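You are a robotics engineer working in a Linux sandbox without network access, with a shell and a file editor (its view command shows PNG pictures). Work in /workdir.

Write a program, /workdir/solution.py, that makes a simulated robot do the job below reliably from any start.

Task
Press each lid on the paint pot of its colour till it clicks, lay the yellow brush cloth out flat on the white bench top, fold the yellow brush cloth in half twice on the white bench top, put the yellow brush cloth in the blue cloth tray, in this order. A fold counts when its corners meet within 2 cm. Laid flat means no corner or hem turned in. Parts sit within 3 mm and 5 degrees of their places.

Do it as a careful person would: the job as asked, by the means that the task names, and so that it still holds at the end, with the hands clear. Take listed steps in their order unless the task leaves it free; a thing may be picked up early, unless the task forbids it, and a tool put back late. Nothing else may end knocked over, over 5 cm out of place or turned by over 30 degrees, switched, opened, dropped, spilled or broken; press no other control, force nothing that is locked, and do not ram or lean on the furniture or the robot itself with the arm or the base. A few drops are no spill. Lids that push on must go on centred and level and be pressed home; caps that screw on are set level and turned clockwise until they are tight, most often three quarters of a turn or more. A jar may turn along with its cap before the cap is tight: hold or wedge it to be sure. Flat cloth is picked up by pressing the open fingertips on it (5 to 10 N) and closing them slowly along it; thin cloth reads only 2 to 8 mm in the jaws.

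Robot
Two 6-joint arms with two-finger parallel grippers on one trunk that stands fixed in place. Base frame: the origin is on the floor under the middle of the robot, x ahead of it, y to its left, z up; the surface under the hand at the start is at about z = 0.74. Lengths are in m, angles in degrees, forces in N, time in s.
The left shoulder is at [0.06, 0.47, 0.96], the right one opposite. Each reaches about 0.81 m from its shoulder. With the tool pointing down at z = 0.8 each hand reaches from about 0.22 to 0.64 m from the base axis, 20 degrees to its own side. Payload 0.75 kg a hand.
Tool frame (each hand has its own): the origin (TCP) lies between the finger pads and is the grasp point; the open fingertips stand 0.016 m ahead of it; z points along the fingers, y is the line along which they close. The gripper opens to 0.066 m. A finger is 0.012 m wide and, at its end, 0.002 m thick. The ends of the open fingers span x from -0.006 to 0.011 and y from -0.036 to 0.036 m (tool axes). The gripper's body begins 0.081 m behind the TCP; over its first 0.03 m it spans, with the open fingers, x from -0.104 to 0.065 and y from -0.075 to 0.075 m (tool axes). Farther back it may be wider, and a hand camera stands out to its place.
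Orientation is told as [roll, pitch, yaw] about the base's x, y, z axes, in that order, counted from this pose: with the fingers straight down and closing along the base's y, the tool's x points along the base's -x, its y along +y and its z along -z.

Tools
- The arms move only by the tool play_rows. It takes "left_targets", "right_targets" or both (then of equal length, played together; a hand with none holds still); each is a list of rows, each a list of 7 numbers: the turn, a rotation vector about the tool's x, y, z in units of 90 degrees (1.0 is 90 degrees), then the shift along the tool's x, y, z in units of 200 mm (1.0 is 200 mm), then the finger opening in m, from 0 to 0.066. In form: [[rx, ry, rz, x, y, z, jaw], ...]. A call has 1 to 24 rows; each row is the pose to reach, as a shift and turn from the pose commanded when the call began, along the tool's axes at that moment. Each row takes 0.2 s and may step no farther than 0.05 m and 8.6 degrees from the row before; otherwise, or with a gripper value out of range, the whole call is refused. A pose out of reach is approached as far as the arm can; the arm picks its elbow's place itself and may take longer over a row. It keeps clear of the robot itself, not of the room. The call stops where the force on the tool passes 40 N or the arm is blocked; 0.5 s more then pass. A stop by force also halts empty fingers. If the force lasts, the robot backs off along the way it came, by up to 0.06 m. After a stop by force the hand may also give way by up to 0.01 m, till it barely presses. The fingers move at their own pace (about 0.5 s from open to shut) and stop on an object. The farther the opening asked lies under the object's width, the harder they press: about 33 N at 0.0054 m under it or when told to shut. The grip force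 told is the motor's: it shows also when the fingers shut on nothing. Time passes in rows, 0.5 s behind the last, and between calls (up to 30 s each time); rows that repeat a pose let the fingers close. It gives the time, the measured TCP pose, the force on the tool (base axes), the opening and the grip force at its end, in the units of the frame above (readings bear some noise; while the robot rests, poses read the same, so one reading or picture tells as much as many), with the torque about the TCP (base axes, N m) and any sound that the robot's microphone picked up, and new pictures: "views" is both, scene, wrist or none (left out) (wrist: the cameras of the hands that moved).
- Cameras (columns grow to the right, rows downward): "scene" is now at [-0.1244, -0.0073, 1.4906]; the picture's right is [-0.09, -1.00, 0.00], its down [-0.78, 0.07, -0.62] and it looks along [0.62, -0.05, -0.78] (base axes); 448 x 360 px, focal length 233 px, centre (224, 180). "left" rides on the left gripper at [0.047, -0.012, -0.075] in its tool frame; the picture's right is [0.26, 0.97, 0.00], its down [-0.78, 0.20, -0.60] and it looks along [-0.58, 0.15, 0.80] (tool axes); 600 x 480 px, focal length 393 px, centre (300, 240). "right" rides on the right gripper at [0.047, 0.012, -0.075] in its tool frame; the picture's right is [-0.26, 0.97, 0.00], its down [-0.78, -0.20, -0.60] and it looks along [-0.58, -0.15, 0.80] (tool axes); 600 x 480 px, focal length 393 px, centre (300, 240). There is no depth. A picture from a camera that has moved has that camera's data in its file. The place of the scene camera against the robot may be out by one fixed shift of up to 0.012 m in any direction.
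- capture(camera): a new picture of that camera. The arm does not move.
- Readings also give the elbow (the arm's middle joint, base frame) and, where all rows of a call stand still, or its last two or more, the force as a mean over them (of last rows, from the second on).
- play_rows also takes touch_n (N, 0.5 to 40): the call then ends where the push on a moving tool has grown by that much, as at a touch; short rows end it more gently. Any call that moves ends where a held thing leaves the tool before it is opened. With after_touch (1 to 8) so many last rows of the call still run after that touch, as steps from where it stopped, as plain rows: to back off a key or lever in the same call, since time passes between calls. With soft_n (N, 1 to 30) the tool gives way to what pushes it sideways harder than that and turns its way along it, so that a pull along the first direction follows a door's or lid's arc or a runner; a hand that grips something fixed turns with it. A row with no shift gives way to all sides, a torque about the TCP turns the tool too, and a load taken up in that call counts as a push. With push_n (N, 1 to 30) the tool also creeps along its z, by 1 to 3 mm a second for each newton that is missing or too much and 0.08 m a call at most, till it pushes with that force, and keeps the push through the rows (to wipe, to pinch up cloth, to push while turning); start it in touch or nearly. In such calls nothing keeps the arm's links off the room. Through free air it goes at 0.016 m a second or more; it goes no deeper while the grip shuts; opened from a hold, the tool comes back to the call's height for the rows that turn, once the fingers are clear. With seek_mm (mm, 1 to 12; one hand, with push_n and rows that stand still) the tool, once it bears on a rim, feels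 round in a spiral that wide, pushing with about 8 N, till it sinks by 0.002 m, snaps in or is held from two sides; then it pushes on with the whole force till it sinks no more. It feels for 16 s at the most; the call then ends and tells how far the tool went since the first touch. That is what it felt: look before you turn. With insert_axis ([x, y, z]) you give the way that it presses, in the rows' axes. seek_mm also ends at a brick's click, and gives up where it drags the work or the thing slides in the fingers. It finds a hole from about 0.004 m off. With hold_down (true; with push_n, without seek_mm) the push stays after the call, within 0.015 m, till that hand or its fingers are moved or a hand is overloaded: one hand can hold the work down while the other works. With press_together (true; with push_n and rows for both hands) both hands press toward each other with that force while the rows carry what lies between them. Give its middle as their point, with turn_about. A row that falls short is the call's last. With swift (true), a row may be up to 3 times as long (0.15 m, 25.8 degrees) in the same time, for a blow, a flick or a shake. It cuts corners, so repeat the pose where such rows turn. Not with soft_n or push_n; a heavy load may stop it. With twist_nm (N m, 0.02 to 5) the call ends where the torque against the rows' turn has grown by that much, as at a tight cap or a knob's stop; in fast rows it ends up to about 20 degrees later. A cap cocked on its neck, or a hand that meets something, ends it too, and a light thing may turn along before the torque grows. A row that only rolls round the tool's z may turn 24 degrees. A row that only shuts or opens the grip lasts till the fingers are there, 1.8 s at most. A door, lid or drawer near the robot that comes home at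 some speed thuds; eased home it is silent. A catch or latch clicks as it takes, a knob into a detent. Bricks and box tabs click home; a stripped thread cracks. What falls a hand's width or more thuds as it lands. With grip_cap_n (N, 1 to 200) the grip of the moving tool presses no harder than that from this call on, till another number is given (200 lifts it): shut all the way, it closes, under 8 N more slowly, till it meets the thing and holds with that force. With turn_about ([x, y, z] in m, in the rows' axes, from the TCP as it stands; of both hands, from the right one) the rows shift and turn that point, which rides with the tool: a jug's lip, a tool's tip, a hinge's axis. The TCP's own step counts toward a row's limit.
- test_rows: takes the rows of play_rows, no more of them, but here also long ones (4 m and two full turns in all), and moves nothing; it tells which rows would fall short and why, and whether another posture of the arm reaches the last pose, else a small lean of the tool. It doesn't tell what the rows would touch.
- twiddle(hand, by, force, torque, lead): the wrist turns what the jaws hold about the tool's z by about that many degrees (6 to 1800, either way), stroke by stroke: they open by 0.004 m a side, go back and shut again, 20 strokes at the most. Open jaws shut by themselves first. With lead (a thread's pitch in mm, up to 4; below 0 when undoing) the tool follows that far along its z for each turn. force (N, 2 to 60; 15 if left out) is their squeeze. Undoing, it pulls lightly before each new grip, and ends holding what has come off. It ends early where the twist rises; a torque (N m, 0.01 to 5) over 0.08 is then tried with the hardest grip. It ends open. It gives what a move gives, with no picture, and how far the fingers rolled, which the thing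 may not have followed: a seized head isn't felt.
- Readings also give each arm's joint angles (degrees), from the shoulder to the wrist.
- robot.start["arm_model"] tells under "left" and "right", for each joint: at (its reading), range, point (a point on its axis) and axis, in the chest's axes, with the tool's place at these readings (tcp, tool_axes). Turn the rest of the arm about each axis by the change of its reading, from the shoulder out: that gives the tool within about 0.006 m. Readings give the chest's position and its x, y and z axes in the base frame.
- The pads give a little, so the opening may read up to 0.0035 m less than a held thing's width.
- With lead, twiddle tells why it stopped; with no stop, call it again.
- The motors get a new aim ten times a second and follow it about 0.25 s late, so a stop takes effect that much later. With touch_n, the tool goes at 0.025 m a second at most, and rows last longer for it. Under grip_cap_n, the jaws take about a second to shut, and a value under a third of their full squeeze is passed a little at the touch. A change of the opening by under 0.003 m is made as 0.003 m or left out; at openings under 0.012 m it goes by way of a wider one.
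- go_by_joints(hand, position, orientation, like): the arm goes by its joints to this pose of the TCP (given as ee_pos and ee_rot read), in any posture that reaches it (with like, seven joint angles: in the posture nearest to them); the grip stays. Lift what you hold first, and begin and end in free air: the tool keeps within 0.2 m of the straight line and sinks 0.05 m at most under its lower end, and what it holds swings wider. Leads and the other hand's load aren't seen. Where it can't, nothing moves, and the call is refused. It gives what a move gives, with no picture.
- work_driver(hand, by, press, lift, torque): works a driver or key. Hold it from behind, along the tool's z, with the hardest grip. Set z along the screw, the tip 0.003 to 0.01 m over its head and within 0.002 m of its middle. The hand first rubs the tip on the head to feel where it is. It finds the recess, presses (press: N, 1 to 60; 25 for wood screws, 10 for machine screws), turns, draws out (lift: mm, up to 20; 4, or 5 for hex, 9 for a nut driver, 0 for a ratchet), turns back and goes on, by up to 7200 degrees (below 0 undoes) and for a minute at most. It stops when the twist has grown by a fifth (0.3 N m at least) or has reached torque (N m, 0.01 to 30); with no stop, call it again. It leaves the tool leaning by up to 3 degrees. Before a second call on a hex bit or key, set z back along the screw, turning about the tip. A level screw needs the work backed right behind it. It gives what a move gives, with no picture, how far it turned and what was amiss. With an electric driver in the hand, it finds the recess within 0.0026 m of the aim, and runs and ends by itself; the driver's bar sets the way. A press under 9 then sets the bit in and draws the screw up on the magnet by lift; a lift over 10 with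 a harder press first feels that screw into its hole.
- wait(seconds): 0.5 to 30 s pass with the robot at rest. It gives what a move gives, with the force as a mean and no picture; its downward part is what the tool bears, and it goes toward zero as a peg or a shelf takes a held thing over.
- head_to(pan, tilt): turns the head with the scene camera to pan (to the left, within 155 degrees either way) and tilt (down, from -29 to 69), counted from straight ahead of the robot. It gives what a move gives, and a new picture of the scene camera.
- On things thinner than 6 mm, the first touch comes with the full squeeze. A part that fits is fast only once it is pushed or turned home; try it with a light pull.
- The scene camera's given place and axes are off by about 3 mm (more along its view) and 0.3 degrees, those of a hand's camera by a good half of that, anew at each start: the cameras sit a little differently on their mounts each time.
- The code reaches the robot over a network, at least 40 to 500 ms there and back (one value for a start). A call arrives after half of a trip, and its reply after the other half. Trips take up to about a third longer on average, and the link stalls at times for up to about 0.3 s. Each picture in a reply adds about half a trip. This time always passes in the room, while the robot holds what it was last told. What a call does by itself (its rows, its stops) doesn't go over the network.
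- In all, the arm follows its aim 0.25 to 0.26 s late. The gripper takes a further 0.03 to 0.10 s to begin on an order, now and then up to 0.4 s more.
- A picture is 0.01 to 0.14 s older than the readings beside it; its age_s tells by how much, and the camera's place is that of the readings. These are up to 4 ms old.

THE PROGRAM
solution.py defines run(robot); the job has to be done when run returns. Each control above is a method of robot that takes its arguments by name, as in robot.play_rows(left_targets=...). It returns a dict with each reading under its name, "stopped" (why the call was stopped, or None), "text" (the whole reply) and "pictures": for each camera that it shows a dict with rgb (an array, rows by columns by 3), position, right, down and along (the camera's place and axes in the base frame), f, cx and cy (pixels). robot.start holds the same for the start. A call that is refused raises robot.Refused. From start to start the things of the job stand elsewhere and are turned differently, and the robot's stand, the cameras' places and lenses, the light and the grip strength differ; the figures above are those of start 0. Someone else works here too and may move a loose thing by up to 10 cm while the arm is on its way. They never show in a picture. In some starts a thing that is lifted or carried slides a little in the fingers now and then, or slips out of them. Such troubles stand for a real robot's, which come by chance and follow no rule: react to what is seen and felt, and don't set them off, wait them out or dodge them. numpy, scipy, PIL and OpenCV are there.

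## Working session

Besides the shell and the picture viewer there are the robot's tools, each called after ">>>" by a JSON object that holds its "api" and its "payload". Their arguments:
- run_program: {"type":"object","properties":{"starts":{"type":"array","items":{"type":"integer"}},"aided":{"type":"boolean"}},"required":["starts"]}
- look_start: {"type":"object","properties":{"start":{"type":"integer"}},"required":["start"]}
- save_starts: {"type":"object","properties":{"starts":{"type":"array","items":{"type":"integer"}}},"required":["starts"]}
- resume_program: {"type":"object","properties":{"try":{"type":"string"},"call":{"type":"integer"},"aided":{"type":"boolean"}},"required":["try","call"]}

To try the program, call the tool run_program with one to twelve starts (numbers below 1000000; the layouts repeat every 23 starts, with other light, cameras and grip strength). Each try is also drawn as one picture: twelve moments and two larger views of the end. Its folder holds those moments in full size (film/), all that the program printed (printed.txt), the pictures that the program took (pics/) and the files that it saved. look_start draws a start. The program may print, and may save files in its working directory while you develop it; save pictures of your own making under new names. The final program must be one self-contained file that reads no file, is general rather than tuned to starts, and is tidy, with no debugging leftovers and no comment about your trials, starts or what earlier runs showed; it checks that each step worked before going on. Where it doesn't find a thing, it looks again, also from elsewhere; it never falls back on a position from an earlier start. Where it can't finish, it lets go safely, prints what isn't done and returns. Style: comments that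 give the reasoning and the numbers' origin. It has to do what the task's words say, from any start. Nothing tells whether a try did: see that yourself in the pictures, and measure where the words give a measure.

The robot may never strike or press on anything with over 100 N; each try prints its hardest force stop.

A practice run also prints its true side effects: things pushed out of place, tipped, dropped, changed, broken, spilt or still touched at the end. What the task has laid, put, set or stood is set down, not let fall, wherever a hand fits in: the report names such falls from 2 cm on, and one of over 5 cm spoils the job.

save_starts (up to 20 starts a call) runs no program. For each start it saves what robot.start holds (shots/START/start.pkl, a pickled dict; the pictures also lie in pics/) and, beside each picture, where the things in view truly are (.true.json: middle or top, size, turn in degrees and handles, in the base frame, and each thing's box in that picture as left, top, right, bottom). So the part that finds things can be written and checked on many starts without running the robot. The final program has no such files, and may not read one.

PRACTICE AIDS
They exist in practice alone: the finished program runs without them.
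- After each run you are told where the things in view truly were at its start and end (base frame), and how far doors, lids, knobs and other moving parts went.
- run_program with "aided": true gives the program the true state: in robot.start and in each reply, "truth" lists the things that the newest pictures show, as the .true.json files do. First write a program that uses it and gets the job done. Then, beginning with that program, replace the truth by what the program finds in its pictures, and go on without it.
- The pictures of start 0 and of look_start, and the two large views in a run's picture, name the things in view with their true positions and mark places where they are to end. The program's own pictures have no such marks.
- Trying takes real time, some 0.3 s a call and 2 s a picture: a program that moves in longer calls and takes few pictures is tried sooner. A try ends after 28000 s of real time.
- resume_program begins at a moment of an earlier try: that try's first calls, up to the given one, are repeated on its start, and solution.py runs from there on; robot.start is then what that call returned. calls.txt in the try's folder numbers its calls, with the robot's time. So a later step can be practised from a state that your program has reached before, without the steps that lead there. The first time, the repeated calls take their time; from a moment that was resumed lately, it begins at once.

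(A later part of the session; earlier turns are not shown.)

>>> {"api": "run_program", "payload": {"starts": [0,1,2,5,6,9,11,12,14,15,16,22], "aided": true}}

```text
start 0: the program ran to its end; ended at 172 s after 77 calls; force stops 0; side effects: brush cloth is still touched; picture: runs/048_start0/film.png
truly, at the start (base frame, m): paint pot strip middle [0.441, 0.382, 0.765], turned -73.0 degrees; blue pot lid middle [0.354, 0.2, 0.754], turned 95.0 degrees; green pot lid middle [0.365, 0.109, 0.754], turned -119.0 degrees; red pot lid middle [0.316, 0.373, 0.751], turned 53.0 degrees; black pot lid middle [0.347, 0.267, 0.754], turned 95.0 degrees; yellow brush cloth middle [0.495, -0.048, 0.763], its own corners [[0.417, -0.129, 0.741], [0.49, -0.067, 0.741], [0.587, 0.026, 0.747], [0.415, -0.086, 0.757]], 22% lying open; white bench top top [0.6, -0.23, 0.74], turned -90.0 degrees; cloth tray top [0.457, -0.447, 0.744], turned -116.0 degrees; paint pot board middle [0.395, 0.238, 0.744], turned -85.0 degrees
truly, at the end (base frame, m): paint pot strip middle [0.441, 0.382, 0.765], turned -73.0 degrees; blue pot lid middle [0.354, 0.2, 0.754], turned 95.0 degrees; green pot lid middle [0.365, 0.109, 0.754], turned -119.0 degrees; red pot lid middle [0.316, 0.373, 0.751], turned 53.0 degrees; black pot lid middle [0.347, 0.267, 0.754], turned 95.0 degrees; yellow brush cloth middle [0.393, -0.109, 1.047], its own corners [[0.399, -0.254, 0.84], [0.381, -0.204, 1.191], [0.388, 0.058, 1.195], [0.393, 0.034, 0.85]], 7% lying open; cloth tray top [0.457, -0.447, 0.744], turned -116.0 degrees
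NameError: name 'layout' is not defined. Did you mean: 'lay_out'?

start 1: the program ran to its end; ended at 186 s after 77 calls; force stops 0; side effects: brush cloth is still touched; picture: runs/048_start1/film.png
truly, at the start (base frame, m): paint pot strip middle [0.415, 0.245, 0.766], turned -88.0 degrees; blue pot lid middle [0.326, 0.188, 0.754], turned 130.0 degrees; green pot lid middle [0.283, 0.111, 0.751], turned -8.0 degrees; red pot lid middle [0.313, 0.384, 0.751], turned 33.0 degrees; black pot lid middle [0.302, 0.278, 0.754], turned 169.0 degrees; yellow brush cloth middle [0.441, -0.131, 0.762], its own corners [[0.371, -0.217, 0.745], [0.437, -0.145, 0.741], [0.508, -0.043, 0.741], [0.352, -0.172, 0.753]], 21% lying open; white bench top top [0.6, -0.23, 0.74], turned -90.0 degrees; cloth tray top [0.461, -0.383, 0.744], turned -103.0 degrees; paint pot board middle [0.37, 0.243, 0.744], turned -88.0 degrees; blue cloth tray middle [0.461, -0.383, 0.752], turned -103.0 degrees
truly, at the end (base frame, m): paint pot strip middle [0.415, 0.245, 0.766], turned -88.0 degrees; blue pot lid middle [0.326, 0.188, 0.754], turned 130.0 degrees; green pot lid middle [0.283, 0.111, 0.751], turned -8.0 degrees; red pot lid middle [0.313, 0.384, 0.751], turned 33.0 degrees; black pot lid middle [0.302, 0.278, 0.754], turned 169.0 degrees; yellow brush cloth middle [0.402, -0.125, 1.038], its own corners [[0.411, -0.287, 0.842], [0.387, -0.218, 1.182], [0.4, 0.048, 1.2], [0.395, 0.0, 0.825]], 6% lying open; cloth tray top [0.461, -0.383, 0.744], turned -103.0 degrees
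NameError: name 'layout' is not defined. Did you mean: 'lay_out'?

start 2: the program ran to its end; ended at 197 s after 94 calls; force stops 0; side effects: brush cloth is still touched; picture: runs/048_start2/film.png
truly, at the start (base frame, m): paint pot strip middle [0.428, 0.344, 0.766], turned -94.0 degrees; blue pot lid middle [0.278, 0.209, 0.754], turned 9.0 degrees; green pot lid middle [0.33, 0.284, 0.754], turned 89.0 degrees; red pot lid middle [0.317, 0.375, 0.753], turned -51.0 degrees; black pot lid middle [0.385, 0.122, 0.754], turned 164.0 degrees; yellow brush cloth middle [0.47, -0.113, 0.763], its own corners [[0.386, -0.194, 0.742], [0.472, -0.141, 0.741], [0.557, -0.053, 0.741], [0.376, -0.109, 0.75]], 23% lying open; white bench top top [0.6, -0.23, 0.74], turned -90.0 degrees; cloth tray top [0.418, -0.507, 0.744], turned -78.0 degrees; paint pot board middle [0.361, 0.234, 0.744], turned -96.0 degrees
truly, at the end (base frame, m): paint pot strip middle [0.428, 0.344, 0.766], turned -94.0 degrees; blue pot lid middle [0.278, 0.209, 0.754], turned 9.0 degrees; green pot lid middle [0.33, 0.284, 0.754], turned 89.0 degrees; red pot lid middle [0.317, 0.375, 0.753], turned -51.0 degrees; black pot lid middle [0.385, 0.122, 0.754], turned 164.0 degrees; yellow brush cloth middle [0.404, -0.103, 1.05], its own corners [[0.404, -0.195, 0.822], [0.384, -0.205, 1.187], [0.371, 0.044, 1.184], [0.468, -0.095, 0.896]], 9% lying open; cloth tray top [0.418, -0.507, 0.744], turned -78.0 degrees
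NameError: name 'layout' is not defined. Did you mean: 'lay_out'?

start 5: the program ran to its end; ended at 374 s after 168 calls; force stops 0; side effects: brush cloth is still touched; picture: runs/048_start5/film.png
truly, at the start (base frame, m): paint pot strip middle [0.426, 0.234, 0.766], turned -88.0 degrees; blue pot lid middle [0.309, 0.18, 0.754], turned 90.0 degrees; green pot lid middle [0.31, 0.107, 0.752], turned 35.0 degrees; red pot lid middle [0.35, 0.344, 0.754], turned 146.0 degrees; black pot lid middle [0.335, 0.264, 0.754], turned 92.0 degrees; yellow brush cloth middle [0.437, -0.137, 0.761], its own corners [[0.36, -0.217, 0.749], [0.459, -0.159, 0.741], [0.505, -0.061, 0.741], [0.34, -0.154, 0.746]], 23% lying open; white bench top top [0.6, -0.23, 0.74], turned -90.0 degrees; cloth tray top [0.449, -0.436, 0.744], turned -90.0 degrees; paint pot board middle [0.381, 0.232, 0.744], turned -88.0 degrees
truly, at the end (base frame, m): paint pot strip middle [0.426, 0.234, 0.766], turned -88.0 degrees; blue pot lid middle [0.309, 0.18, 0.754], turned 90.0 degrees; green pot lid middle [0.31, 0.107, 0.752], turned 35.0 degrees; red pot lid middle [0.35, 0.344, 0.754], turned 146.0 degrees; black pot lid middle [0.335, 0.264, 0.754], turned 92.0 degrees; yellow brush cloth middle [0.527, -0.071, 0.763], its own corners [[0.516, 0.161, 0.844], [0.56, -0.188, 0.741], [0.565, -0.283, 0.741], [0.381, -0.025, 0.744]], 38% lying open; white bench top top [0.6, -0.23, 0.74], turned -90.0 degrees; cloth tray top [0.449, -0.436, 0.744], turned -90.0 degrees; paint pot board middle [0.381, 0.232, 0.744], turned -88.0 degrees; blue cloth tray middle [0.449, -0.436, 0.752], turned -90.0 degrees; small green canvas middle [0.891, 0.27, 0.748],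 turned -176.0 degrees
dev time cap

start 6: the program ran to its end; ended at 244 s after 126 calls; force stops 0; side effects: brush cloth is still touched; picture: runs/048_start6/film.png
truly, at the start (base frame, m): paint pot strip middle [0.396, 0.242, 0.766], turned -87.0 degrees; blue pot lid middle [0.308, 0.204, 0.754], turned 93.0 degrees; green pot lid middle [0.315, 0.095, 0.751], turned -37.0 degrees; red pot lid middle [0.278, 0.362, 0.754], turned 68.0 degrees; black pot lid middle [0.304, 0.272, 0.754], turned 93.0 degrees; yellow brush cloth middle [0.481, -0.093, 0.763], its own corners [[0.381, -0.157, 0.75], [0.492, -0.104, 0.741], [0.528, -0.017, 0.741], [0.378, -0.1, 0.741]], 22% lying open; white bench top top [0.6, -0.23, 0.74], turned -90.0 degrees; cloth tray top [0.447, -0.472, 0.744], turned -66.0 degrees; paint pot board middle [0.351, 0.24, 0.744], turned -87.0 degrees
truly, at the end (base frame, m): paint pot strip middle [0.396, 0.242, 0.766], turned -87.0 degrees; blue pot lid middle [0.308, 0.204, 0.754], turned 93.0 degrees; green pot lid middle [0.315, 0.095, 0.751], turned -37.0 degrees; red pot lid middle [0.278, 0.362, 0.754], turned 68.0 degrees; black pot lid middle [0.304, 0.272, 0.754], turned 93.0 degrees; yellow brush cloth middle [0.398, -0.113, 1.023], its own corners [[0.371, 0.013, 0.805], [0.397, 0.044, 1.175], [0.383, -0.201, 1.187], [0.394, -0.276, 0.834]], 7% lying open; cloth tray top [0.447, -0.472, 0.744], turned -66.0 degrees
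NameError: name 'layout' is not defined. Did you mean: 'lay_out'?

start 9: the program ran to its end; ended at 213 s after 100 calls; force stops 0; side effects: brush cloth is still touched; picture: runs/048_start9/film.png
truly, at the start (base frame, m): paint pot strip middle [0.409, 0.333, 0.766], turned -92.0 degrees; blue pot lid middle [0.3, 0.222, 0.754], turned -128.0 degrees; green pot lid middle [0.293, 0.149, 0.752], turned -167.0 degrees; red pot lid middle [0.287, 0.357, 0.751], turned 94.0 degrees; black pot lid middle [0.34, 0.295, 0.754], turned 90.0 degrees; yellow brush cloth middle [0.452, -0.032, 0.764], its own corners [[0.368, -0.106, 0.741], [0.451, -0.045, 0.741], [0.52, 0.058, 0.741], [0.35, -0.055, 0.741]], 20% lying open; white bench top top [0.6, -0.23, 0.74], turned -90.0 degrees; cloth tray top [0.421, -0.414, 0.744], turned -85.0 degrees; paint pot board middle [0.385, 0.26, 0.744], turned -90.0 degrees
truly, at the end (base frame, m): paint pot strip middle [0.409, 0.333, 0.766], turned -92.0 degrees; blue pot lid middle [0.3, 0.222, 0.754], turned -128.0 degrees; green pot lid middle [0.293, 0.149, 0.752], turned -167.0 degrees; red pot lid middle [0.287, 0.357, 0.751], turned 94.0 degrees; black pot lid middle [0.34, 0.295, 0.754], turned 90.0 degrees; yellow brush cloth middle [0.41, -0.127, 1.133], its own corners [[0.345, -0.195, 1.179], [0.409, 0.094, 1.189], [0.356, -0.153, 1.165], [0.421, -0.248, 0.926]], 20% lying open; white bench top top [0.6, -0.23, 0.74], turned -90.0 degrees; cloth tray top [0.421, -0.414, 0.744], turned -85.0 degrees
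NameError: name 'layout' is not defined. Did you mean: 'lay_out'?

start 11: the program ran to its end; ended at 206 s after 108 calls; force stops 0; side effects: brush cloth is still touched; picture: runs/048_start11/film.png
truly, at the start (base frame, m): paint pot strip middle [0.423, 0.255, 0.766], turned 89.0 degrees; blue pot lid middle [0.281, 0.1, 0.751], turned -78.0 degrees; green pot lid middle [0.353, 0.101, 0.754], turned -89.0 degrees; red pot lid middle [0.31, 0.375, 0.751], turned 111.0 degrees; black pot lid middle [0.284, 0.267, 0.754], turned -50.0 degrees; yellow brush cloth middle [0.457, -0.088, 0.762], its own corners [[0.377, -0.17, 0.745], [0.474, -0.104, 0.741], [0.532, -0.009, 0.741], [0.395, -0.103, 0.761]], 24% lying open; white bench top top [0.6, -0.23, 0.74], turned -90.0 degrees; cloth tray top [0.461, -0.425, 0.744], turned -93.0 degrees; paint pot board middle [0.358, 0.237, 0.744], turned -82.0 degrees
truly, at the end (base frame, m): paint pot strip middle [0.423, 0.255, 0.766], turned 89.0 degrees; blue pot lid middle [0.281, 0.1, 0.751], turned -78.0 degrees; green pot lid middle [0.353, 0.101, 0.754], turned -89.0 degrees; red pot lid middle [0.31, 0.375, 0.751], turned 111.0 degrees; black pot lid middle [0.284, 0.267, 0.754], turned -50.0 degrees; yellow brush cloth middle [0.412, -0.112, 1.082], its own corners [[0.41, -0.175, 0.844], [0.392, -0.212, 1.188], [0.395, 0.033, 1.227], [0.397, -0.015, 0.939]], 11% lying open; cloth tray top [0.461, -0.425, 0.744], turned -93.0 degrees
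NameError: name 'layout' is not defined. Did you mean: 'lay_out'?

start 12: the program ran to its end; ended at 219 s after 109 calls; force stops 0; side effects: brush cloth is still touched; picture: runs/048_start12/film.png
truly, at the start (base frame, m): paint pot strip middle [0.413, 0.337, 0.766], turned 93.0 degrees; blue pot lid middle [0.344, 0.267, 0.754], turned 39.0 degrees; green pot lid middle [0.356, 0.13, 0.754], turned -127.0 degrees; red pot lid middle [0.277, 0.351, 0.754], turned 132.0 degrees; black pot lid middle [0.45, 0.157, 0.754], turned -163.0 degrees; yellow brush cloth middle [0.444, -0.067, 0.758], its own corners [[0.359, -0.143, 0.741], [0.433, -0.085, 0.741], [0.505, 0.021, 0.741], [0.309, -0.038, 0.741]], 27% lying open; white bench top top [0.6, -0.23, 0.74], turned -90.0 degrees; cloth tray top [0.441, -0.393, 0.744], turned -83.0 degrees; paint pot board middle [0.362, 0.25, 0.744], turned -86.0 degrees; blue cloth tray middle [0.441, -0.393, 0.752], turned -83.0 degrees
truly, at the end (base frame, m): paint pot strip middle [0.413, 0.337, 0.766], turned 93.0 degrees; blue pot lid middle [0.344, 0.267, 0.754], turned 39.0 degrees; green pot lid middle [0.356, 0.13, 0.754], turned -127.0 degrees; red pot lid middle [0.277, 0.351, 0.754], turned 132.0 degrees; black pot lid middle [0.45, 0.157, 0.754], turned -163.0 degrees; yellow brush cloth middle [0.422, -0.112, 1.056], its own corners [[0.458, -0.2, 0.841], [0.396, -0.202, 1.188], [0.402, 0.054, 1.201], [0.427, -0.104, 0.897]], 12% lying open; cloth tray top [0.441, -0.393, 0.744], turned -83.0 degrees
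NameError: name 'layout' is not defined. Did you mean: 'lay_out'?

start 14: the program ran to its end; ended at 183 s after 78 calls; force stops 0; side effects: brush cloth is still touched; picture: runs/048_start14/film.png
truly, at the start (base frame, m): paint pot strip middle [0.447, 0.351, 0.766], turned 83.0 degrees; blue pot lid middle [0.34, 0.212, 0.754], turned 90.0 degrees; green pot lid middle [0.341, 0.144, 0.754], turned 90.0 degrees; red pot lid middle [0.447, 0.161, 0.754], turned 44.0 degrees; black pot lid middle [0.34, 0.28, 0.754], turned 90.0 degrees; yellow brush cloth middle [0.505, -0.092, 0.765], its own corners [[0.442, -0.18, 0.744], [0.517, -0.102, 0.741], [0.56, -0.021, 0.741], [0.42, -0.057, 0.741]], 20% lying open; white bench top top [0.6, -0.23, 0.74], turned -90.0 degrees; cloth tray top [0.419, -0.444, 0.744], turned -104.0 degrees; paint pot board middle [0.385, 0.246, 0.744], turned -90.0 degrees
truly, at the end (base frame, m): paint pot strip middle [0.447, 0.351, 0.766], turned 83.0 degrees; blue pot lid middle [0.34, 0.212, 0.754], turned 90.0 degrees; green pot lid middle [0.341, 0.144, 0.754], turned 90.0 degrees; red pot lid middle [0.447, 0.161, 0.754], turned 44.0 degrees; black pot lid middle [0.34, 0.28, 0.754], turned 90.0 degrees; yellow brush cloth middle [0.399, -0.083, 1.05], its own corners [[0.378, -0.166, 0.82], [0.38, -0.192, 1.163], [0.394, 0.058, 1.209], [0.393, -0.054, 0.891]], 11% lying open; cloth tray top [0.419, -0.444, 0.744], turned -104.0 degrees
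NameError: name 'layout' is not defined. Did you mean: 'lay_out'?

start 15: the program ran to its end; ended at 120 s after 57 calls; force stops 0; side effects: brush cloth is still touched; picture: runs/048_start15/film.png
truly, at the start (base frame, m): paint pot strip middle [0.457, 0.332, 0.764], turned 96.0 degrees; blue pot lid middle [0.271, 0.199, 0.753], turned -78.0 degrees; green pot lid middle [0.344, 0.152, 0.754], turned 94.0 degrees; red pot lid middle [0.329, 0.351, 0.754], turned 130.0 degrees; black pot lid middle [0.316, 0.268, 0.754], turned 91.0 degrees; yellow brush cloth middle [0.457, -0.088, 0.762], its own corners [[0.377, -0.17, 0.745], [0.474, -0.104, 0.741], [0.532, -0.009, 0.741], [0.395, -0.103, 0.761]], 24% lying open; white bench top top [0.6, -0.23, 0.74], turned -90.0 degrees; cloth tray top [0.428, -0.404, 0.744], turned -100.0 degrees; paint pot board middle [0.362, 0.235, 0.744], turned -89.0 degrees
truly, at the end (base frame, m): paint pot strip middle [0.457, 0.332, 0.764], turned 96.0 degrees; blue pot lid middle [0.271, 0.199, 0.753], turned -78.0 degrees; green pot lid middle [0.344, 0.152, 0.754], turned 94.0 degrees; red pot lid middle [0.329, 0.351, 0.754], turned 130.0 degrees; black pot lid middle [0.316, 0.268, 0.754], turned 91.0 degrees; yellow brush cloth middle [0.411, -0.115, 1.07], its own corners [[0.441, -0.186, 0.845], [0.39, -0.204, 1.189], [0.393, 0.041, 1.22], [0.414, -0.092, 0.92]], 11% lying open; cloth tray top [0.428, -0.404, 0.744], turned -100.0 degrees
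NameError: name 'layout' is not defined. Did you mean: 'lay_out'?

start 16: the program ran to its end; ended at 127 s after 56 calls; force stops 0; side effects: brush cloth is still touched; picture: runs/048_start16/film.png
truly, at the start (base frame, m): paint pot strip middle [0.462, 0.214, 0.764], turned -90.0 degrees; blue pot lid middle [0.333, 0.217, 0.754], turned 61.0 degrees; green pot lid middle [0.388, 0.369, 0.754], turned -153.0 degrees; red pot lid middle [0.294, 0.376, 0.752], turned 138.0 degrees; black pot lid middle [0.325, 0.297, 0.754], turned 12.0 degrees; yellow brush cloth middle [0.457, -0.088, 0.762], its own corners [[0.377, -0.17, 0.745], [0.474, -0.104, 0.741], [0.532, -0.009, 0.741], [0.395, -0.103, 0.761]], 24% lying open; white bench top top [0.6, -0.23, 0.74], turned -90.0 degrees; cloth tray top [0.439, -0.505, 0.744], turned -104.0 degrees; paint pot board middle [0.364, 0.241, 0.744], turned -86.0 degrees
truly, at the end (base frame, m): paint pot strip middle [0.462, 0.214, 0.764], turned -90.0 degrees; blue pot lid middle [0.333, 0.217, 0.754], turned 61.0 degrees; green pot lid middle [0.388, 0.369, 0.754], turned -153.0 degrees; red pot lid middle [0.294, 0.376, 0.752], turned 138.0 degrees; black pot lid middle [0.325, 0.297, 0.754], turned 12.0 degrees; yellow brush cloth middle [0.398, -0.093, 1.047], its own corners [[0.373, -0.223, 0.833], [0.393, -0.203, 1.191], [0.378, 0.059, 1.191], [0.404, 0.061, 0.859]], 8% lying open; cloth tray top [0.439, -0.505, 0.744], turned -104.0 degrees
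NameError: name 'layout' is not defined. Did you mean: 'lay_out'?

start 22: the program ran to its end; ended at 124 s after 57 calls; force stops 0; side effects: brush cloth is still touched; picture: runs/048_start22/film.png
truly, at the start (base frame, m): paint pot strip middle [0.456, 0.234, 0.764], turned -81.0 degrees; blue pot lid middle [0.317, 0.209, 0.754], turned 94.0 degrees; green pot lid middle [0.361, 0.108, 0.752], turned -127.0 degrees; red pot lid middle [0.307, 0.344, 0.754], turned 94.0 degrees; black pot lid middle [0.278, 0.14, 0.753], turned -110.0 degrees; yellow brush cloth middle [0.457, -0.088, 0.762], its own corners [[0.377, -0.17, 0.745], [0.474, -0.104, 0.741], [0.532, -0.009, 0.741], [0.395, -0.103, 0.761]], 24% lying open; white bench top top [0.6, -0.23, 0.74], turned -90.0 degrees; cloth tray top [0.421, -0.439, 0.744], turned -93.0 degrees; paint pot board middle [0.359, 0.246, 0.744], turned -86.0 degrees
truly, at the end (base frame, m): paint pot strip middle [0.456, 0.234, 0.764], turned -81.0 degrees; blue pot lid middle [0.317, 0.209, 0.754], turned 94.0 degrees; green pot lid middle [0.361, 0.108, 0.752], turned -127.0 degrees; red pot lid middle [0.307, 0.344, 0.754], turned 94.0 degrees; black pot lid middle [0.278, 0.14, 0.753], turned -110.0 degrees; yellow brush cloth middle [0.402, -0.085, 1.041], its own corners [[0.411, -0.207, 0.82], [0.395, -0.206, 1.188], [0.386, 0.064, 1.19], [0.394, 0.072, 0.864]], 7% lying open; cloth tray top [0.421, -0.439, 0.744], turned -93.0 degrees
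NameError: name 'layout' is not defined. Did you mean: 'lay_out'?
```

```bash
cd /workdir && cat src/70_flat.py src/55_hold.py
```

```text
# ---------------------------------------------------------------- laying the cloth flat

BENCH_EDGE = 0.21   # x of the bench's front edge
NEAR_EDGE = 0.272   # where the cloth's near edge is laid
HELD_UP = 0.4       # x at which it is held up


def stretch(rig, middle, roll):
    """Draw the hands apart till the cloth between them is taut; the soft wrists then give by
    about 3 mm for each newton. Returns their distance."""
    for apart in np.arange(0.18, SHORT, 0.025):
        lead(rig, (middle, abreast(rig, apart, 25, roll)), speed=0.2)
        span = norm(rig.left.position - rig.right.position)
        if span < apart - 0.008:
            break
    return span + 0.01


def pull_open(rig, lane, roll=0.0):
    """Stretch the held side high up, and shake down what lies over it. Returns the hands' distance."""
    apart = stretch(rig, [HELD_UP, lane, 1.2], roll)
    shake(rig, [HELD_UP, lane, 1.2], apart + 0.01, 0.11, roll)
    return apart


def hold_up(rig, lane):
    lead(rig, ([HELD_UP, lane, 0.98], abreast(rig, 0.18, 25)), speed=0.2)
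    return pull_open(rig, lane)


def hanging_width(rig, lane):
    """The least width of the cloth that is held up, between 0.1 and 0.33 m under the hands."""
    rig.wait(1)
    picture = rig.look()
    ys, zs = np.meshgrid(lane + np.arange(-0.25, 0.25, 0.002), np.arange(0.87, 1.1, 0.01))
    pixels = picture.pixels(np.dstack([np.full_like(ys, HELD_UP), ys, zs])).astype(np.float32)
    cloth = cv2.remap(largest(cloth_pixels(picture)[0]).astype(np.float32), pixels, None, cv2.INTER_LINEAR)
    return cloth.sum(1).min() * 0.002


def hold_open(rig, holder, lane):
    """From any hold to the whole sheet hanging by a short side. Returns the hands' distance.
    A corner that is held twisted wraps 4 cm or more of its side round, and a wrong hold leaves
    the sheet short or pointed. Then the search begins anew from the right hand's corner."""
    for _ in range(4):
        hold_short_side(rig, hold_diagonal(rig, holder, lane), lane)
        apart = hold_up(rig, lane)
        if hanging_width(rig, lane) > SHORT - 0.035:
            return apart
        lead(rig, ([HANG[0], lane, 1.32], abreast(rig, 0.2, 25)), speed=0.2)
        holder = rig.right
        leave_to(rig, holder)
    raise Setback("the cloth doesn't hang open")


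def lay_out(rig, apart, lane, roll=0.0):
    """Lay the hanging cloth from far to near, and let go of it at the bench's edge."""
    stance = abreast(rig, apart, 15, roll)
    lay(rig, stance, [0.675, lane], [0.27, lane], LONG - 0.05)
    lead(rig, ([0.232, lane, BENCH_Z + 0.02], turned(stance, turn(np.radians(28) * LEFT))), speed=0.08)
    lift_off(rig, *rig.arms, jaw=OPEN)


def take_near_end(rig, outline):
    """Pinch the hem at both near corners, the outer finger just on the cloth."""
    along = unit(outline.corner(-1, 1) - outline.corner(-1, -1))
    inward = np.cross(along, UP)
    points = {arm: outline.corner(-1, arm.sign) + (OPEN / 2 + 0.003) * inward - arm.sign * 0.014 * along
              for arm in rig.arms}
    deeper = max(0.0, ROBOT_FRONT + 0.078 - min(point[0] for point in points.values()))
    pinch(rig, {arm: grip_along(arm, points[arm] + deeper * inward, inward) for arm in rig.arms})
    still_held(*rig.arms)


def across_at(outline, x):
    """For each side, points of the cloth at this x, from its edge to its middle."""
    ys = outline.points[(abs(outline.points[:, 0] - x) < PLAN.step) & (outline.depth > 0.02), 1]
    if not len(ys):
        raise Setback("the cloth doesn't reach the bench's edge")
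    return {1: np.linspace([x, ys.max(), 0], [x, ys.mean() + 0.06, 0], 4),
            -1: np.linspace([x, ys.min(), 0], [x, ys.mean() - 0.06, 0], 4)}


def hang_over_edge(rig, outline, room):
    """Slide the near end over the bench's edge, where it hangs out straight. Two thirds of the
    cloth's length stay on top and hold it there. Returns how far it was moved."""
    far = min(outline.corner(1, side)[0] for side in (1, -1))
    total = max(far - (BENCH_EDGE + 2 / 3 * LONG), 0.0)
    count, moved = int(np.ceil(total / 0.1)), 0.0
    for _ in range(count):   # a longer piece would ruck up ahead of the fingers
        step = total / count
        points = across_at(outline, BENCH_EDGE + 0.02 + step + moved)
        drag(rig, {arm: stroke(arm, room, [(point + (farther - moved) * AHEAD, point + (farther - moved - step) * AHEAD)
                                           for farther in (0, 0.025, 0.05) for point in points[arm.sign]])
                   for arm in rig.arms})
        moved += step
    return moved


def draw_back(rig, outline, room, moved):
    """Draw the cloth by its far corners to its place in the lane."""
    tips, lane = {side: outline.corner(1, side) - moved * AHEAD for side in (1, -1)}, room.lane
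    along = unit(tips[1] - tips[-1])
    half = min(norm(tips[1] - tips[-1]), SHORT) / 2 + 0.009   # the soft arms then keep the far hem taut
    places = [*itertools.product((0.025, 0.05, 0.08), (0.03, 0.045, 0.06, 0.08, 0.1)), (0.025, 0.15), (0.025, 0.2)]
    drag(rig, {arm: stroke(arm, room, [(tips[arm.sign] + back * np.cross(UP, along) - arm.sign * inset * along,
                                        np.array([NEAR_EDGE + LONG - back, lane + arm.sign * (half - inset), 0]))
                                       for inset, back in places])
               for arm in rig.arms})


def is_ready(outline, lane):
    """Whether it lies flat, and in its place in the lane."""
    off = outline.points.mean(0)[:2] - [NEAR_EDGE + LONG / 2, lane]
    room_for_hands = min(outline.corner(-1, side)[0] for side in (1, -1)) > ROBOT_FRONT + 0.072
    return outline.is_flat() and abs(outline.yaw) < 8 and norm(off) < 0.035 and room_for_hands


def straighten(rig, outline, room):
    """Hang the rumpled near end over the edge and draw it back; once more if it alone is still at fault."""
    for _ in range(2):
        draw_back(rig, outline, room, hang_over_edge(rig, outline, room))
        outline = look_at_cloth(rig, room.lane)
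        if outline.is_flat() or not outline.whole_end(1):
            break
    return outline


def spread(rig, room, attempt, layered):
    """One go at laying the cloth flat from however it lies. Returns its outline.

    Laid down by a short side, the trailing end comes out straight and the held end rumpled; that one is
    then straightened over the bench's edge. A corner that was held twisted leaves a flap along the side;
    for that the cloth is taken by its near end and laid again. Creases that outlast this call for a new start."""
    lane = room.lane
    outline = look_at_cloth(rig, lane)
    if not outline.is_flat() or attempt % 3 == 2:
        holder = pick_up(rig, outline, room, None if layered or attempt % 4 == 2 else int(attempt % 4 == 3))
        apart = hold_open(rig, holder, lane)
        for relays_left in (1, 0):
            lay_out(rig, apart, lane)
            outline = look_at_cloth(rig, lane)
            if outline.share < 0.72:   # a flap this wide doesn't hang out
                break
            outline = straighten(rig, outline, room)
            if outline.is_flat() or not relays_left or outline.width(-1) < SHORT - 0.04:
                break
            take_near_end(rig, outline)
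            apart = hold_up(rig, lane)
    for _ in range(2):
        if outline.is_flat() and not is_ready(outline, lane):
            draw_back(rig, outline, room, 0.0)
            outline = look_at_cloth(rig, lane)
    if not is_ready(outline, lane):
        raise Setback("the cloth doesn't lie flat")
    return outline


# ---------------------------------------------------------------- handling cloth

OVER_ALL = 0.83   # fingertips at this height clear the pots and the heaped cloth


def facing(arm, point, lean=0.0, aside=0.0):
    """Tool axes with fingers and camera turned outward, toward `point`."""
    way = arm.outward(point) + aside
    return tool_axes(way, lean, way)


def side_on(arm, inward, roll=0.0):
    """Closing along x, so that the jaws lie in the plane of a cloth that hangs between the hands,
    with the fingers leaning toward the other hand."""
    return tool_axes(roll - 90 * arm.sign, inward, -90 * arm.sign)


def on_bench(point, axes):
    """Fingertip position at which the lowest edge of the leaning fingertips touches `point`."""
    edge = np.interp(-axes[2, 0], [-0.1, 0.1], [-0.006, 0.011])
    return at_height(point, BENCH_Z + 0.001) - edge * axes[:, 0]


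def grips(arm, point, yaws, leans=(0, 5, 10, -10, 15, -15, 20, -20, 25, 30, 35, 40, 45)):
    """The poses for pinching at `point`, the most upright first. The hand leans only about
    its closing line, so that both fingertips touch."""
    for lean, yaw in itertools.product(leans, yaws):
        axes = tool_axes(yaw, lean, yaw)
        if arm.can(on_bench(point, axes), axes):
            yield on_bench(point, axes), axes


def first(poses):
    for pose in poses:
        return pose
    raise Setback("the cloth is out of reach")


def grip_along(arm, point, closing, **options):
    """The pose that closes along this direction at `point`, with the camera looking outward."""
    outward = arm.outward(point)
    yaw = outward + wrap(bearing(closing) + 90 - outward, 180)
    return first(pose for off in (0, 6, -6, 12, -12, 20, -20) for pose in grips(arm, point, [yaw + off], **options))


def holding(arm, least=0.00015):
    """Shut on nothing the jaws read 0, on a mere edge some tenths of a mm, on a layer 1 to 2 mm."""
    return arm.jaw == 0 and arm.width > least


def still_held(*arms):
    if not all(map(holding, arms)):
        raise Setback("the cloth isn't in the fingers")


def hover(rig, holds, jaw):
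    """Bring the fingertips just over the poses {arm: (position, axes)}."""
    rig.move({arm: [Way(at_height(arm.aimed[0], max(arm.aimed[0][2], OVER_ALL))),
                    Way(at_height(position, OVER_ALL), axes, jaw), Way(position + 0.02 * UP)]
              for arm, (position, axes) in holds.items()})
    rig.settle(*holds, within=0.0015)


def pinch(rig, holds, force=7.0, opening=OPEN, toward=None):
    """Press the open fingertips on the cloth and shut them slowly, pressing 2 N harder as the cloth
    gathers. It is too stiff to buckle over less than about 5 cm, so the jaws open wide. With `toward`
    ({arm: direction}) the hands follow their jaws, so that the finger on that side stands still."""
    hover(rig, holds, opening)
    rig.move({arm: [Way(position), Way(push=-force * UP)] for arm, (position, _) in holds.items()}, speed=0.04)
    slide = {arm: opening / 2 * unit(at_height(axes[:, 1], 0)) * np.sign(axes[:, 1] @ toward[arm]) if toward else 0
             for arm, (_, axes) in holds.items()}
    count = int(round(opening / 0.006))
    # The arm follows its aim one row later than the jaws do.
    rig.move({arm: [Way(position + min(1, (k + 1) / count) * slide[arm], jaw=opening * (1 - k / count),
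                        push=-(force + 2 * k / count) * UP) for k in range(count + 1)]
              for arm, (position, _) in holds.items()})
    rig.move({arm: [Way(push=0 * UP), Way(position + slide[arm] + 0.015 * UP)]
              for arm, (position, _) in holds.items()}, speed=0.05)


def stroke(arm, room, choices):
    """Poses along the first of these strokes (from, to) that a hand can make. It leans only where
    it must, for a leaning hand's camera comes as low as the pots."""
    for start, end in choices:
        paths = [[next(grips(arm, point, [yaw]), None) for point in np.linspace(start, end, 4)]
                 for yaw in arm.outward((start + end) / 2) + np.array([0, 30, -30, 60, -60])]
        paths = [path for path in paths if all(path)]
        if paths and (room is None or room.is_clear(np.linspace(start, end, 12), 0.03)):
            return min(paths, key=lambda path: max(axes[2, 2] for _, axes in path))
    raise Setback("the cloth is out of reach")


def drag(rig, strokes, force=5.0, jaw=0.004):
    """Slide the cloth, with all its layers, under fingertips, which grip it better than the bench does."""
    hover(rig, {arm: path[0] for arm, path in strokes.items()}, jaw)
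    rig.move({arm: [Way(path[0][0]), Way(push=-force * UP), *(Way(*pose) for pose in path[1:]),
                    Way(push=0 * UP), Way(path[-1][0] + 0.02 * UP)] for arm, path in strokes.items()}, speed=0.06)


def abreast(rig, apart, inward=15.0, roll=0.0):
    """A stance: for each hand its place from the middle between them, and its axes.
    The left hand may be rolled about its fingers."""
    return {arm: (arm.sign * apart / 2 * LEFT, side_on(arm, inward, roll * (arm is rig.left))) for arm in rig.arms}


def turned(stance, rotation):
    return {arm: (rotation @ offset, rotation @ axes) for arm, (offset, axes) in stance.items()}


def lead(rig, *stations, **options):
    """Lead the hands through stations of (middle, stance)."""
    rig.move({arm: [Way(np.array(middle) + stance[arm][0], stance[arm][1]) for middle, stance in stations]
              for arm in stations[0][1]}, **options)


def lay(rig, stance, start, end, length, level=BENCH_Z):
    """Lower a cloth that hangs by `length`, so that it lands at `start` and trails behind the hands.
    Their path bulges (a superellipse of power 1.4), which draws the part that has landed taut."""
    start, end = at_height(start, level), at_height(end, level)
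    path = [(start + (end - start) * max(1 - share ** 1.4, 0) ** (1 / 1.4) + share * length * UP, stance)
            for share in (1 + 0.03 / length, 1, 0.95, 0.85, 0.7, 0.5, 0.3, 0.16)]
    lead(rig, path[0])
    rig.wait(1)
    still_held(*stance)
    lead(rig, *path[1:], speed=0.12)


def lift_off(rig, *arms, jaw=0.03):
    """Open, and draw the fingers back along their own length."""
    rig.move({arm: [Way(jaw=jaw), Way(arm.aimed[0] - 0.05 * arm.aimed[1][:, 2])] for arm in arms}, speed=0.1)
    rig.move({arm: [Way(at_height(arm.aimed[0], max(arm.aimed[0][2], 0.88)), jaw=OPEN)] for arm in arms})


def put_down(rig, lane):
    """Lay whatever the hands hold in the lane, and take them away."""
    holders = [arm for arm in rig.arms if holding(arm)]
    with suppress(Setback):
        if len(holders) == 2:
            stance = abreast(rig, 0.2, 20)
            lead(rig, ([0.4, lane, 1.05], stance), ([0.48, lane, 0.8], stance))
        elif holders:
            arm = holders[0]
            park(rig, rig.other(arm))
            # Its tail lands first and stays clear of the heap, to be picked up by again.
            rig.rise(arm, 1.0)
            rig.swing(arm, [0.33, lane, 1.23], facing(arm, [0.33, lane]))
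            rig.go(arm, [0.52, lane + 0.02 * arm.sign, 0.79], facing(arm, [0.52, lane], 10))
    with suppress(Setback):
        rig.open(*rig.arms)
    for arm in rig.arms * 2:   # one may be in the other's way at first
        with suppress(Setback):
            park(rig, arm)


def look_at_cloth(rig, lane):
    """Each hand's fingers hide a part that the other sees; the scene camera fills in the rest."""
    rig.move({arm: [Way(at_height(arm.aimed[0], max(arm.aimed[0][2], 0.9)), jaw=OPEN)] for arm in rig.arms})
    for arm in sorted(rig.arms, key=lambda arm: -arm.sign * (arm.aimed[0][1] - lane)):
        rig.swing(arm, [0.38, lane + arm.sign * 0.3, 1.04], side_on(arm, -10))
    rig.wait()
    pictures = [rig.look(arm) for arm in rig.arms]
    return Outline(joint_plan(pictures, rig.look()), pictures)
```

```bash
cd /workdir && cat src/80_fold.py src/90_run.py && cat dev/x31.py dev/T.py
```

```text
# ---------------------------------------------------------------- folding, and into the tray

FOLD_EDGE = 0.28   # x of the first fold
INSET = 0.02       # from a corner to the fingers; a longer end flops over
SWEEP_JAW = 0.036
K_INSET = 0.035
STAGGER = 0.005
TOW_ASIDE = 0.025
# For so many layers: the length that doubles up cleanly between the jaws, and the force that pins them all.
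PINS = {1: (0.042, 12.0), 2: (0.045, 20.0), 4: (0.05, 20.0)}


def take_edge(rig, edges, layers, lean=0):
    """At each of {arm: (point of an edge, way into the cloth)} one fingertip pins the cloth, and the other
    comes down outside it and shoves the edge up against the first. That takes all layers, and a known length."""
    thickness = 0.0012 * (layers - 1)   # when pressed; the wrist gives by one layer's
    length, force = PINS[layers]
    for pin in length + np.array([0, -0.005, 0.004]):
        opening, holds = pin + 0.012, {}
        for arm, (point, inward) in edges.items():
            position, axes = grip_along(arm, point + (pin - opening / 2) * inward, inward, leans=range(lean, 45, 5))
            holds[arm] = position + thickness / 2 * UP, turn(thickness / opening * np.cross(inward, UP)) @ axes
        pinch(rig, holds, force, opening, {arm: inward for arm, (_, inward) in edges.items()})
        # Jaws that stay wide on a single layer have jammed on cloth that lies across them, and would lose it.
        if all(holding(arm, 0.001) and arm.width < (0.007 if layers == 1 else 0.017) for arm in edges):
            return pin
        rig.move({arm: [Way(*holds[arm], opening)] for arm in edges}, speed=0.06)
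    raise Setback("an edge escapes the fingers")


def between(arm, first, second, share):
    """The axes this share of the way from those of one pose to those of another."""
    numbers = (1 - share) * arm.as_numbers(*first, 0, 0) + share * arm.as_numbers(*second, 0, 0)
    return turn(numbers[3:6]) @ turn(numbers[6] * UP) @ FINGERS_DOWN


def lay_edge(rig, places, path):
    """Carry the held edge to {arm: (point, axes)}, by a path of (share of the way, height)."""
    ways = {}
    for arm, (point, axes) in places.items():
        start, end = arm.aimed, (on_bench(point, axes), axes)
        ways[arm] = [Way(at_height(start[0] + share * (end[0] - start[0]), end[0][2] + height),
                         between(arm, start, end, share)) for share, height in path]
    rig.move(ways, speed=0.08)
    rig.settle(*places, within=0.002)
    still_held(*places)


def rear_finger(arm, point, axes, way, height):
    """The waypoint that has the rear one of the opened fingertips `height` over `point`, slanted like a chisel."""
    axes = arm.leaned_to_reach(point + (SWEEP_JAW / 2 + 0.01) * way, turn(np.radians(12) * np.cross(way, UP)) @ axes)
    if axes is None:
        raise Setback("the cloth is out of reach")
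    forward = axes[:, 1] * np.sign(axes[:, 1] @ way)
    return Way(on_bench(point, axes) + SWEEP_JAW / 2 * forward + (height - 0.001) * UP, axes, SWEEP_JAW)


def roll_out(rig, places, way, layers):
    """Let go of a carried edge. It is curled back on itself, so the finger behind it stays low and rolls it out."""
    height = layers * LAYER + 0.003

    def sweep(*distances, **options):
        rig.move({arm: [rear_finger(arm, point + distance * way, axes, way, height) for distance in distances]
                  for arm, (point, axes) in places.items()}, speed=0.04, **options)
    sweep(0.0)
    rig.settle(*places)
    sweep(0.03, 0.05)
    rig.move({arm: [Way(arm.aimed[0] + 0.04 * UP)] for arm in places}, speed=0.08)


def iron(rig, places, way, layers):
    """The cloth keeps a crease, and a corner that was pinched stands up. So at each of {arm: (corner, axes)}
    the shut fingertips stroke along the side hem onto the corner, and press it flat."""
    ways = {}
    for arm, (corner, axes) in places.items():
        path = [Way(on_bench(corner - back * way, axes) + (layers * LAYER + height) * UP, axes, 0.004)
                for back, height in ((0.042, 0.04), (0.042, 0.008), (0.025, 0.003), (0.011, 0.001), (0.011, -0.002))]
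        ways[arm] = path + [Way(push=-5 * UP), Way(push=0 * UP), Way(path[-1].position + 0.05 * UP)]
    rig.move({arm: path[:1] for arm, path in ways.items()}, speed=0.1)
    rig.settle(*places)
    rig.move({arm: path[1:] for arm, path in ways.items()}, speed=0.04)


def far_corners(rig, lane):
    """With the near hem lifted, each hand sees the far corner of the other side past its shut fingers."""
    rig.wait()
    corners = {}
    for arm in rig.arms:
        guess = np.array([FOLD_EDGE + LONG / 2, lane + arm.sign * SHORT / 2, BENCH_Z])
        window = (abs(PLAN.everywhere() - guess) < 0.075).all(-1)
        points = spots(largest(cloth_plan([rig.look(rig.other(arm))], lead=0.2)[0] & window))
        if len(points) < 100:
            raise Setback("a corner isn't where it was")
        corners[arm] = tip_of(points, unit(AHEAD + arm.sign * LEFT))[0] + 0.003 * (AHEAD + arm.sign * LEFT)
    return corners


def take_hem(rig, outline, layers, insets):
    """Take the near edge by both ends. Returns the length that is doubled up, and the hands' stance."""
    along = unit(outline.corner(-1, 1) - outline.corner(-1, -1))
    points = {arm: outline.corner(-1, arm.sign) - arm.sign * inset * along for arm, inset in zip(rig.arms, insets)}
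    apart = norm(points[rig.left] - points[rig.right])
    lean = int(np.interp(apart, [0.12, 0.17, 0.2], [30, 20, 15]))   # keeps the hands' bodies 1 cm apart
    pin = take_edge(rig, {arm: (point, np.cross(along, UP)) for arm, point in points.items()}, layers, lean)
    return pin, apart, lean


def facing_along(stance, way):
    return turned(stance, turn(np.radians(bearing(way)) * UP))


def lay_hem(rig, middle, way, stance, path, layers, pin, insets):
    """Carry the held edge over, so that the fingers are on either side of `middle`, let go of it,
    and iron the corners that lie {arm: inset} beside the fingers."""
    places = {arm: (middle + offset, axes) for arm, (offset, axes) in facing_along(stance, way).items()}
    lay_edge(rig, places, path)
    roll_out(rig, places, way, layers)
    iron(rig, {arm: (places[arm][0] + pin * way + arm.sign * (inset - 0.004) * np.cross(UP, way), places[arm][1])
               for arm, inset in insets.items()}, way, layers)


def fold_first(rig, outline, lane):
    """Fold the near end onto the far one. Returns the new outline."""
    pin, apart, lean = take_hem(rig, outline, 1, (INSET, INSET))
    # Lifting the hem this high draws the far one in to where the packet is to end.
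    lead(rig, *(([FOLD_EDGE + ahead, lane, BENCH_Z + height], abreast(rig, apart, inward))
                for ahead, height, inward in ((0.005, 0.07, 15), (-0.005, 0.145, 20), (-0.007, 0.24, 28))), speed=0.08)
    corners = far_corners(rig, lane)
    far, way = (corners[rig.left] + corners[rig.right]) / 2, np.cross(unit(corners[rig.left] - corners[rig.right]), UP)
    # The hem goes over low, so that the fold forms behind its place and is rolled forward. One that
    # forms ahead of it stays there and leaves the top too long.
    lead(rig, (far - (LONG / 2 + 0.01) * way + 0.15 * UP, facing_along(abreast(rig, apart, 20), way)), speed=0.08)
    lay_hem(rig, far - (pin - 0.003) * way + STAGGER * np.cross(UP, way), way, abreast(rig, apart, lean),
            [(0.17, 0.12), (0.47, 0.098), (0.75, 0.058), (0.91, 0.025), (1, 0.007)], 2, pin, dict.fromkeys(rig.arms, INSET))
    return look_at_cloth(rig, lane)


def check_fold(outline, size, seams):
    """A top layer that is 2 cm too long or too short makes the packet 1 cm longer, and one that is turned back shows."""
    excess = outline.size - size
    if excess.max() > 0.0065 or excess.min() < -0.01 or outline.seams() > seams:
        raise Setback("the corners of a fold don't meet")


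def twirl(rig, stations):
    """Slide and turn the packet under the open fingertips of the right hand, through stations of (middle, angle)."""
    arm = rig.right
    park(rig, rig.left)
    for yaw in (0, -20, 90, -90):
        path = [next(grips(arm, middle, [yaw + angle]), None) for middle, angle in stations]
        if all(path):
            return drag(rig, {arm: path}, 6.0, OPEN)
    raise Setback("the cloth is out of reach")


def turn_half_fold(rig, outline, room):
    """Turn the packet to the right, which brings a short edge to the hands. It ends as far left as there is
    room and 3 degrees short of a quarter turn, for the left hand's reach. Returns the new outline."""
    stations = []
    for share, angle in zip(np.linspace(0, 1, 7), np.linspace(outline.yaw, -87, 7)):
        reach = abs(np.array([heading(angle), heading(angle + 90)]).T) @ outline.size / 2
        goal = np.array([NEAR_EDGE - 0.005 + reach[0], min(room.left - 0.012 + 0.008 * share, 0.095) - reach[1], BENCH_Z])
        stations.append((outline.middle + min(3 * share, 1) * (goal - outline.middle), angle))
    twirl(rig, stations)
    return look_at_cloth(rig, room.lane)


def fold_second(rig, outline, lane):
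    """Fold the near edge onto the far one once more, minding the right end, where the four corners meet."""
    pin, apart, lean = take_hem(rig, outline, 2, (0.022, K_INSET))
    along = unit(outline.corner(1, 1) - outline.corner(1, -1))
    way = np.cross(along, UP)
    middle = outline.corner(1, -1) + (K_INSET + apart / 2 + 0.005) * along - (pin + 0.005) * way
    lay_hem(rig, middle, way, abreast(rig, apart, lean),
            [(0.1, 0.045), (0.3, 0.085), (0.52, 0.1), (0.75, 0.08), (0.93, 0.045), (1, 0.012)], 4, pin, {rig.right: K_INSET})
    return look_at_cloth(rig, lane)


def turn_to_tray(rig, outline, room):
    """Turn the packet half round, so that its first fold lies 5 cm from the tray's end. Returns the new outline."""
    room.clear(rig)
    tray = room.tray
    goal = tray.middle - (TRAY_SIZE[1] / 2 + 0.05 + LONG / 4) * heading(tray.yaw)
    twirl(rig, [(outline.middle, outline.yaw), *((goal, angle) for angle in np.linspace(outline.yaw, tray.yaw + 270, 7))])
    return look_at_cloth(rig, goal[1])


def put_in_tray(rig, outline, tray):
    """Tow the packet over the rim by its first fold. Towed across its second fold, or hung in the air, that
    fold would roll and the layers slide on each other. Returns its outline in the tray."""
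    arm, way, out = rig.right, heading(tray.yaw), -outline.across
    park(rig, rig.left)
    # Toward the second fold the two halves lie most closely over each other.
    edge = (outline.meetings[-1, -1] + outline.meetings[1, -1]) / 2 + TOW_ASIDE * outline.ahead
    pin = take_edge(rig, {arm: (edge, -out)}, 4)
    start, axes = arm.aimed
    axes = turn(np.radians(20) * np.cross(UP, way)) @ turn(np.cross(out, way)) @ axes   # the fingers trail
    end = tray.middle + (LONG / 4 - pin / 2) * way + TOW_ASIDE * np.cross(UP, way)
    rig.move({arm: [Way(at_height(start + 0.03 * way, TRAY_RIM + 0.022), axes), Way(at_height(end - 0.13 * way, TRAY_RIM + 0.022)),
                    Way(at_height(end - 0.05 * way, TRAY_RIM + 0.01)), Way(at_height(end, TRAY_FLOOR + 0.012))]}, speed=0.06)
    still_held(arm)
    # The rear finger stays where it is as the jaws open.
    rig.move({arm: [Way(arm.aimed[0] + 0.008 * way, jaw=0.03), Way(arm.aimed[0] + 0.008 * way + 0.06 * UP)]}, speed=0.04)
    tray.look(rig)
    return Outline(joint_plan(tray.pictures, rig.look()), tray.pictures)


# ---------------------------------------------------------------- the job

STEPS = ("lids pressed on the pots", "cloth laid flat", "cloth folded twice", "cloth put in the tray")
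TIME_LIMIT = 3000   # s; one go at the cloth takes about 400


def do_cloth(rig, room, done):
    """Whatever goes wrong with the cloth, the remedy is to spread it out afresh."""
    for attempt in itertools.count():
        layered = len(done) > 1
        del done[1:]
        try:
            room.clear(rig)
            outline = spread(rig, room, attempt, layered)
            done.append(STEPS[1])
            outline = fold_first(rig, outline, room.lane)
            check_fold(outline, (LONG / 2 - 0.002, SHORT + 0.002), 80)
            outline = fold_second(rig, turn_half_fold(rig, outline, room), room.lane)
            check_fold(outline, (SHORT / 2 + 0.002, LONG / 2), 400)
            done.append(STEPS[2])
            put_in_tray(rig, turn_to_tray(rig, outline, room), room.tray)
            return done.append(STEPS[3])
        except Setback:
            if rig.reply["t"] > TIME_LIMIT or attempt == 20:
                raise
            put_down(rig, room.lane)


def run(robot):
    rig, room, done = Rig(robot), None, []
    try:
        calibrate(rig)
        lids, pots, pictures = uncover_pots(rig)
        close_pots(rig, lids, pots)
        done.append(STEPS[0])
        room = Room(pots, board_edge(rig, pictures))
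        do_cloth(rig, room, done)
    except (Setback, robot.Refused) as trouble:
        print(f"Not done: {', '.join(STEPS[len(done):])} ({trouble}).")
    put_down(rig, room.lane if room else 0.0)
    if room:
        try:
            room.restore(rig)
        except (Setback, robot.Refused) as trouble:
            print(f"Not done: strip and tray slid back to their places ({trouble}).")
        put_down(rig, room.lane)
trace('')
def again(rig):
    room=truth_room(rig); o=look_at_cloth(rig,room.lane); t=PX.truth['cloth tray']
    room.tray=Tray.__new__(Tray); room.tray.middle=np.array(t['top']); room.tray.yaw=wrap(t['yaw']-90+30,180)-30; room.tray.home=room.tray.middle,room.tray.yaw
    F.update(I=list(np.argsort(own()[:,2]+[.02,.002,.001,0])),stage=2); return room,o
def frame(o):
    """long axis from K toward the first fold, and the way from fold 2 to the open side"""
    k=own().mean(0)-o.middle; ax=[heading(o.yaw),heading(o.yaw+90)]; i=int(np.argmax(o.size)); lg,sh=ax[i],ax[1-i]
    lg=-lg*np.sign(k@lg); sh=sh*np.sign(k@sh); F['rot']=bearing(lg)+90; return lg,sh
def edge(rig,arm,point,inward):
    pin,th=T['pin'],T['th']; opening=pin+.012
    position,axes=grip_along(arm,point+(pin-opening/2)*inward,inward); o0=own()
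    pinch(rig,{arm:(position+th/2*UP,turn(th/opening*np.cross(inward,UP))@axes)},T['force'],opening,{arm:inward}); note('pinched',[arm])
    say('   moved',*[mm(v)[:2] for v in (own()-o0)[F['I']]]); return axes
def main(robot):
    rig=resumed(robot); room,o=again(rig); tray=room.tray; arm=rig.right; lg,sh=frame(o); note('begin',look=False); say(T)
    way=heading(tray.yaw-90); turnby=wrap(bearing(way)-bearing(lg))
    if abs(turnby)>20:
        goal=tray.middle-(TRAY_SIZE[0]/2+.04+LONG/4)*way
        twirl(rig,list(zip(np.linspace(o.middle,goal,5),np.linspace(-turnby/2,turnby/2,5)))); park(rig,arm); say('READY'); o=look_at_cloth(rig,room.lane); lg,sh=frame(o); note('twirled',look=False)
    axes=edge(rig,arm,o.middle+max(o.size)/2*lg+T['aside']*sh,-lg)
    if arm.width<T.get('least',.006): return
    s=arm.aimed[0]; side=np.cross(UP,way); end=tray.middle+(.112-.04)*way+T['aside']*sh; h=TRAY_RIM+T['h']
    ax=turn(np.radians(T['tilt'])*np.cross(UP,way))@axes
    rig.move({arm:[Way(at_height(s+.03*way,h),ax),Way(at_height(end-.11*way,h))]},speed=.06); note('tow1',[arm])
    rig.move({arm:[Way(at_height(end-.04*way,h-.01)),Way(at_height(end,TRAY_FLOOR+.012))]},speed=.06); note('tow2',[arm]); say(round(arm.width*1000,1))
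    rig.move({arm:[Way(arm.aimed[0]+.008*way,jaw=.03),Way(arm.aimed[0]+.008*way+.06*UP)]},speed=.04); note('opened')
    o=look_at_cloth(rig,room.lane); frame(o); note('end',look=False)
T=dict(pin=.052,th=.004,force=20,aside=-.02,h=.022,tilt=20,least=.001)
```

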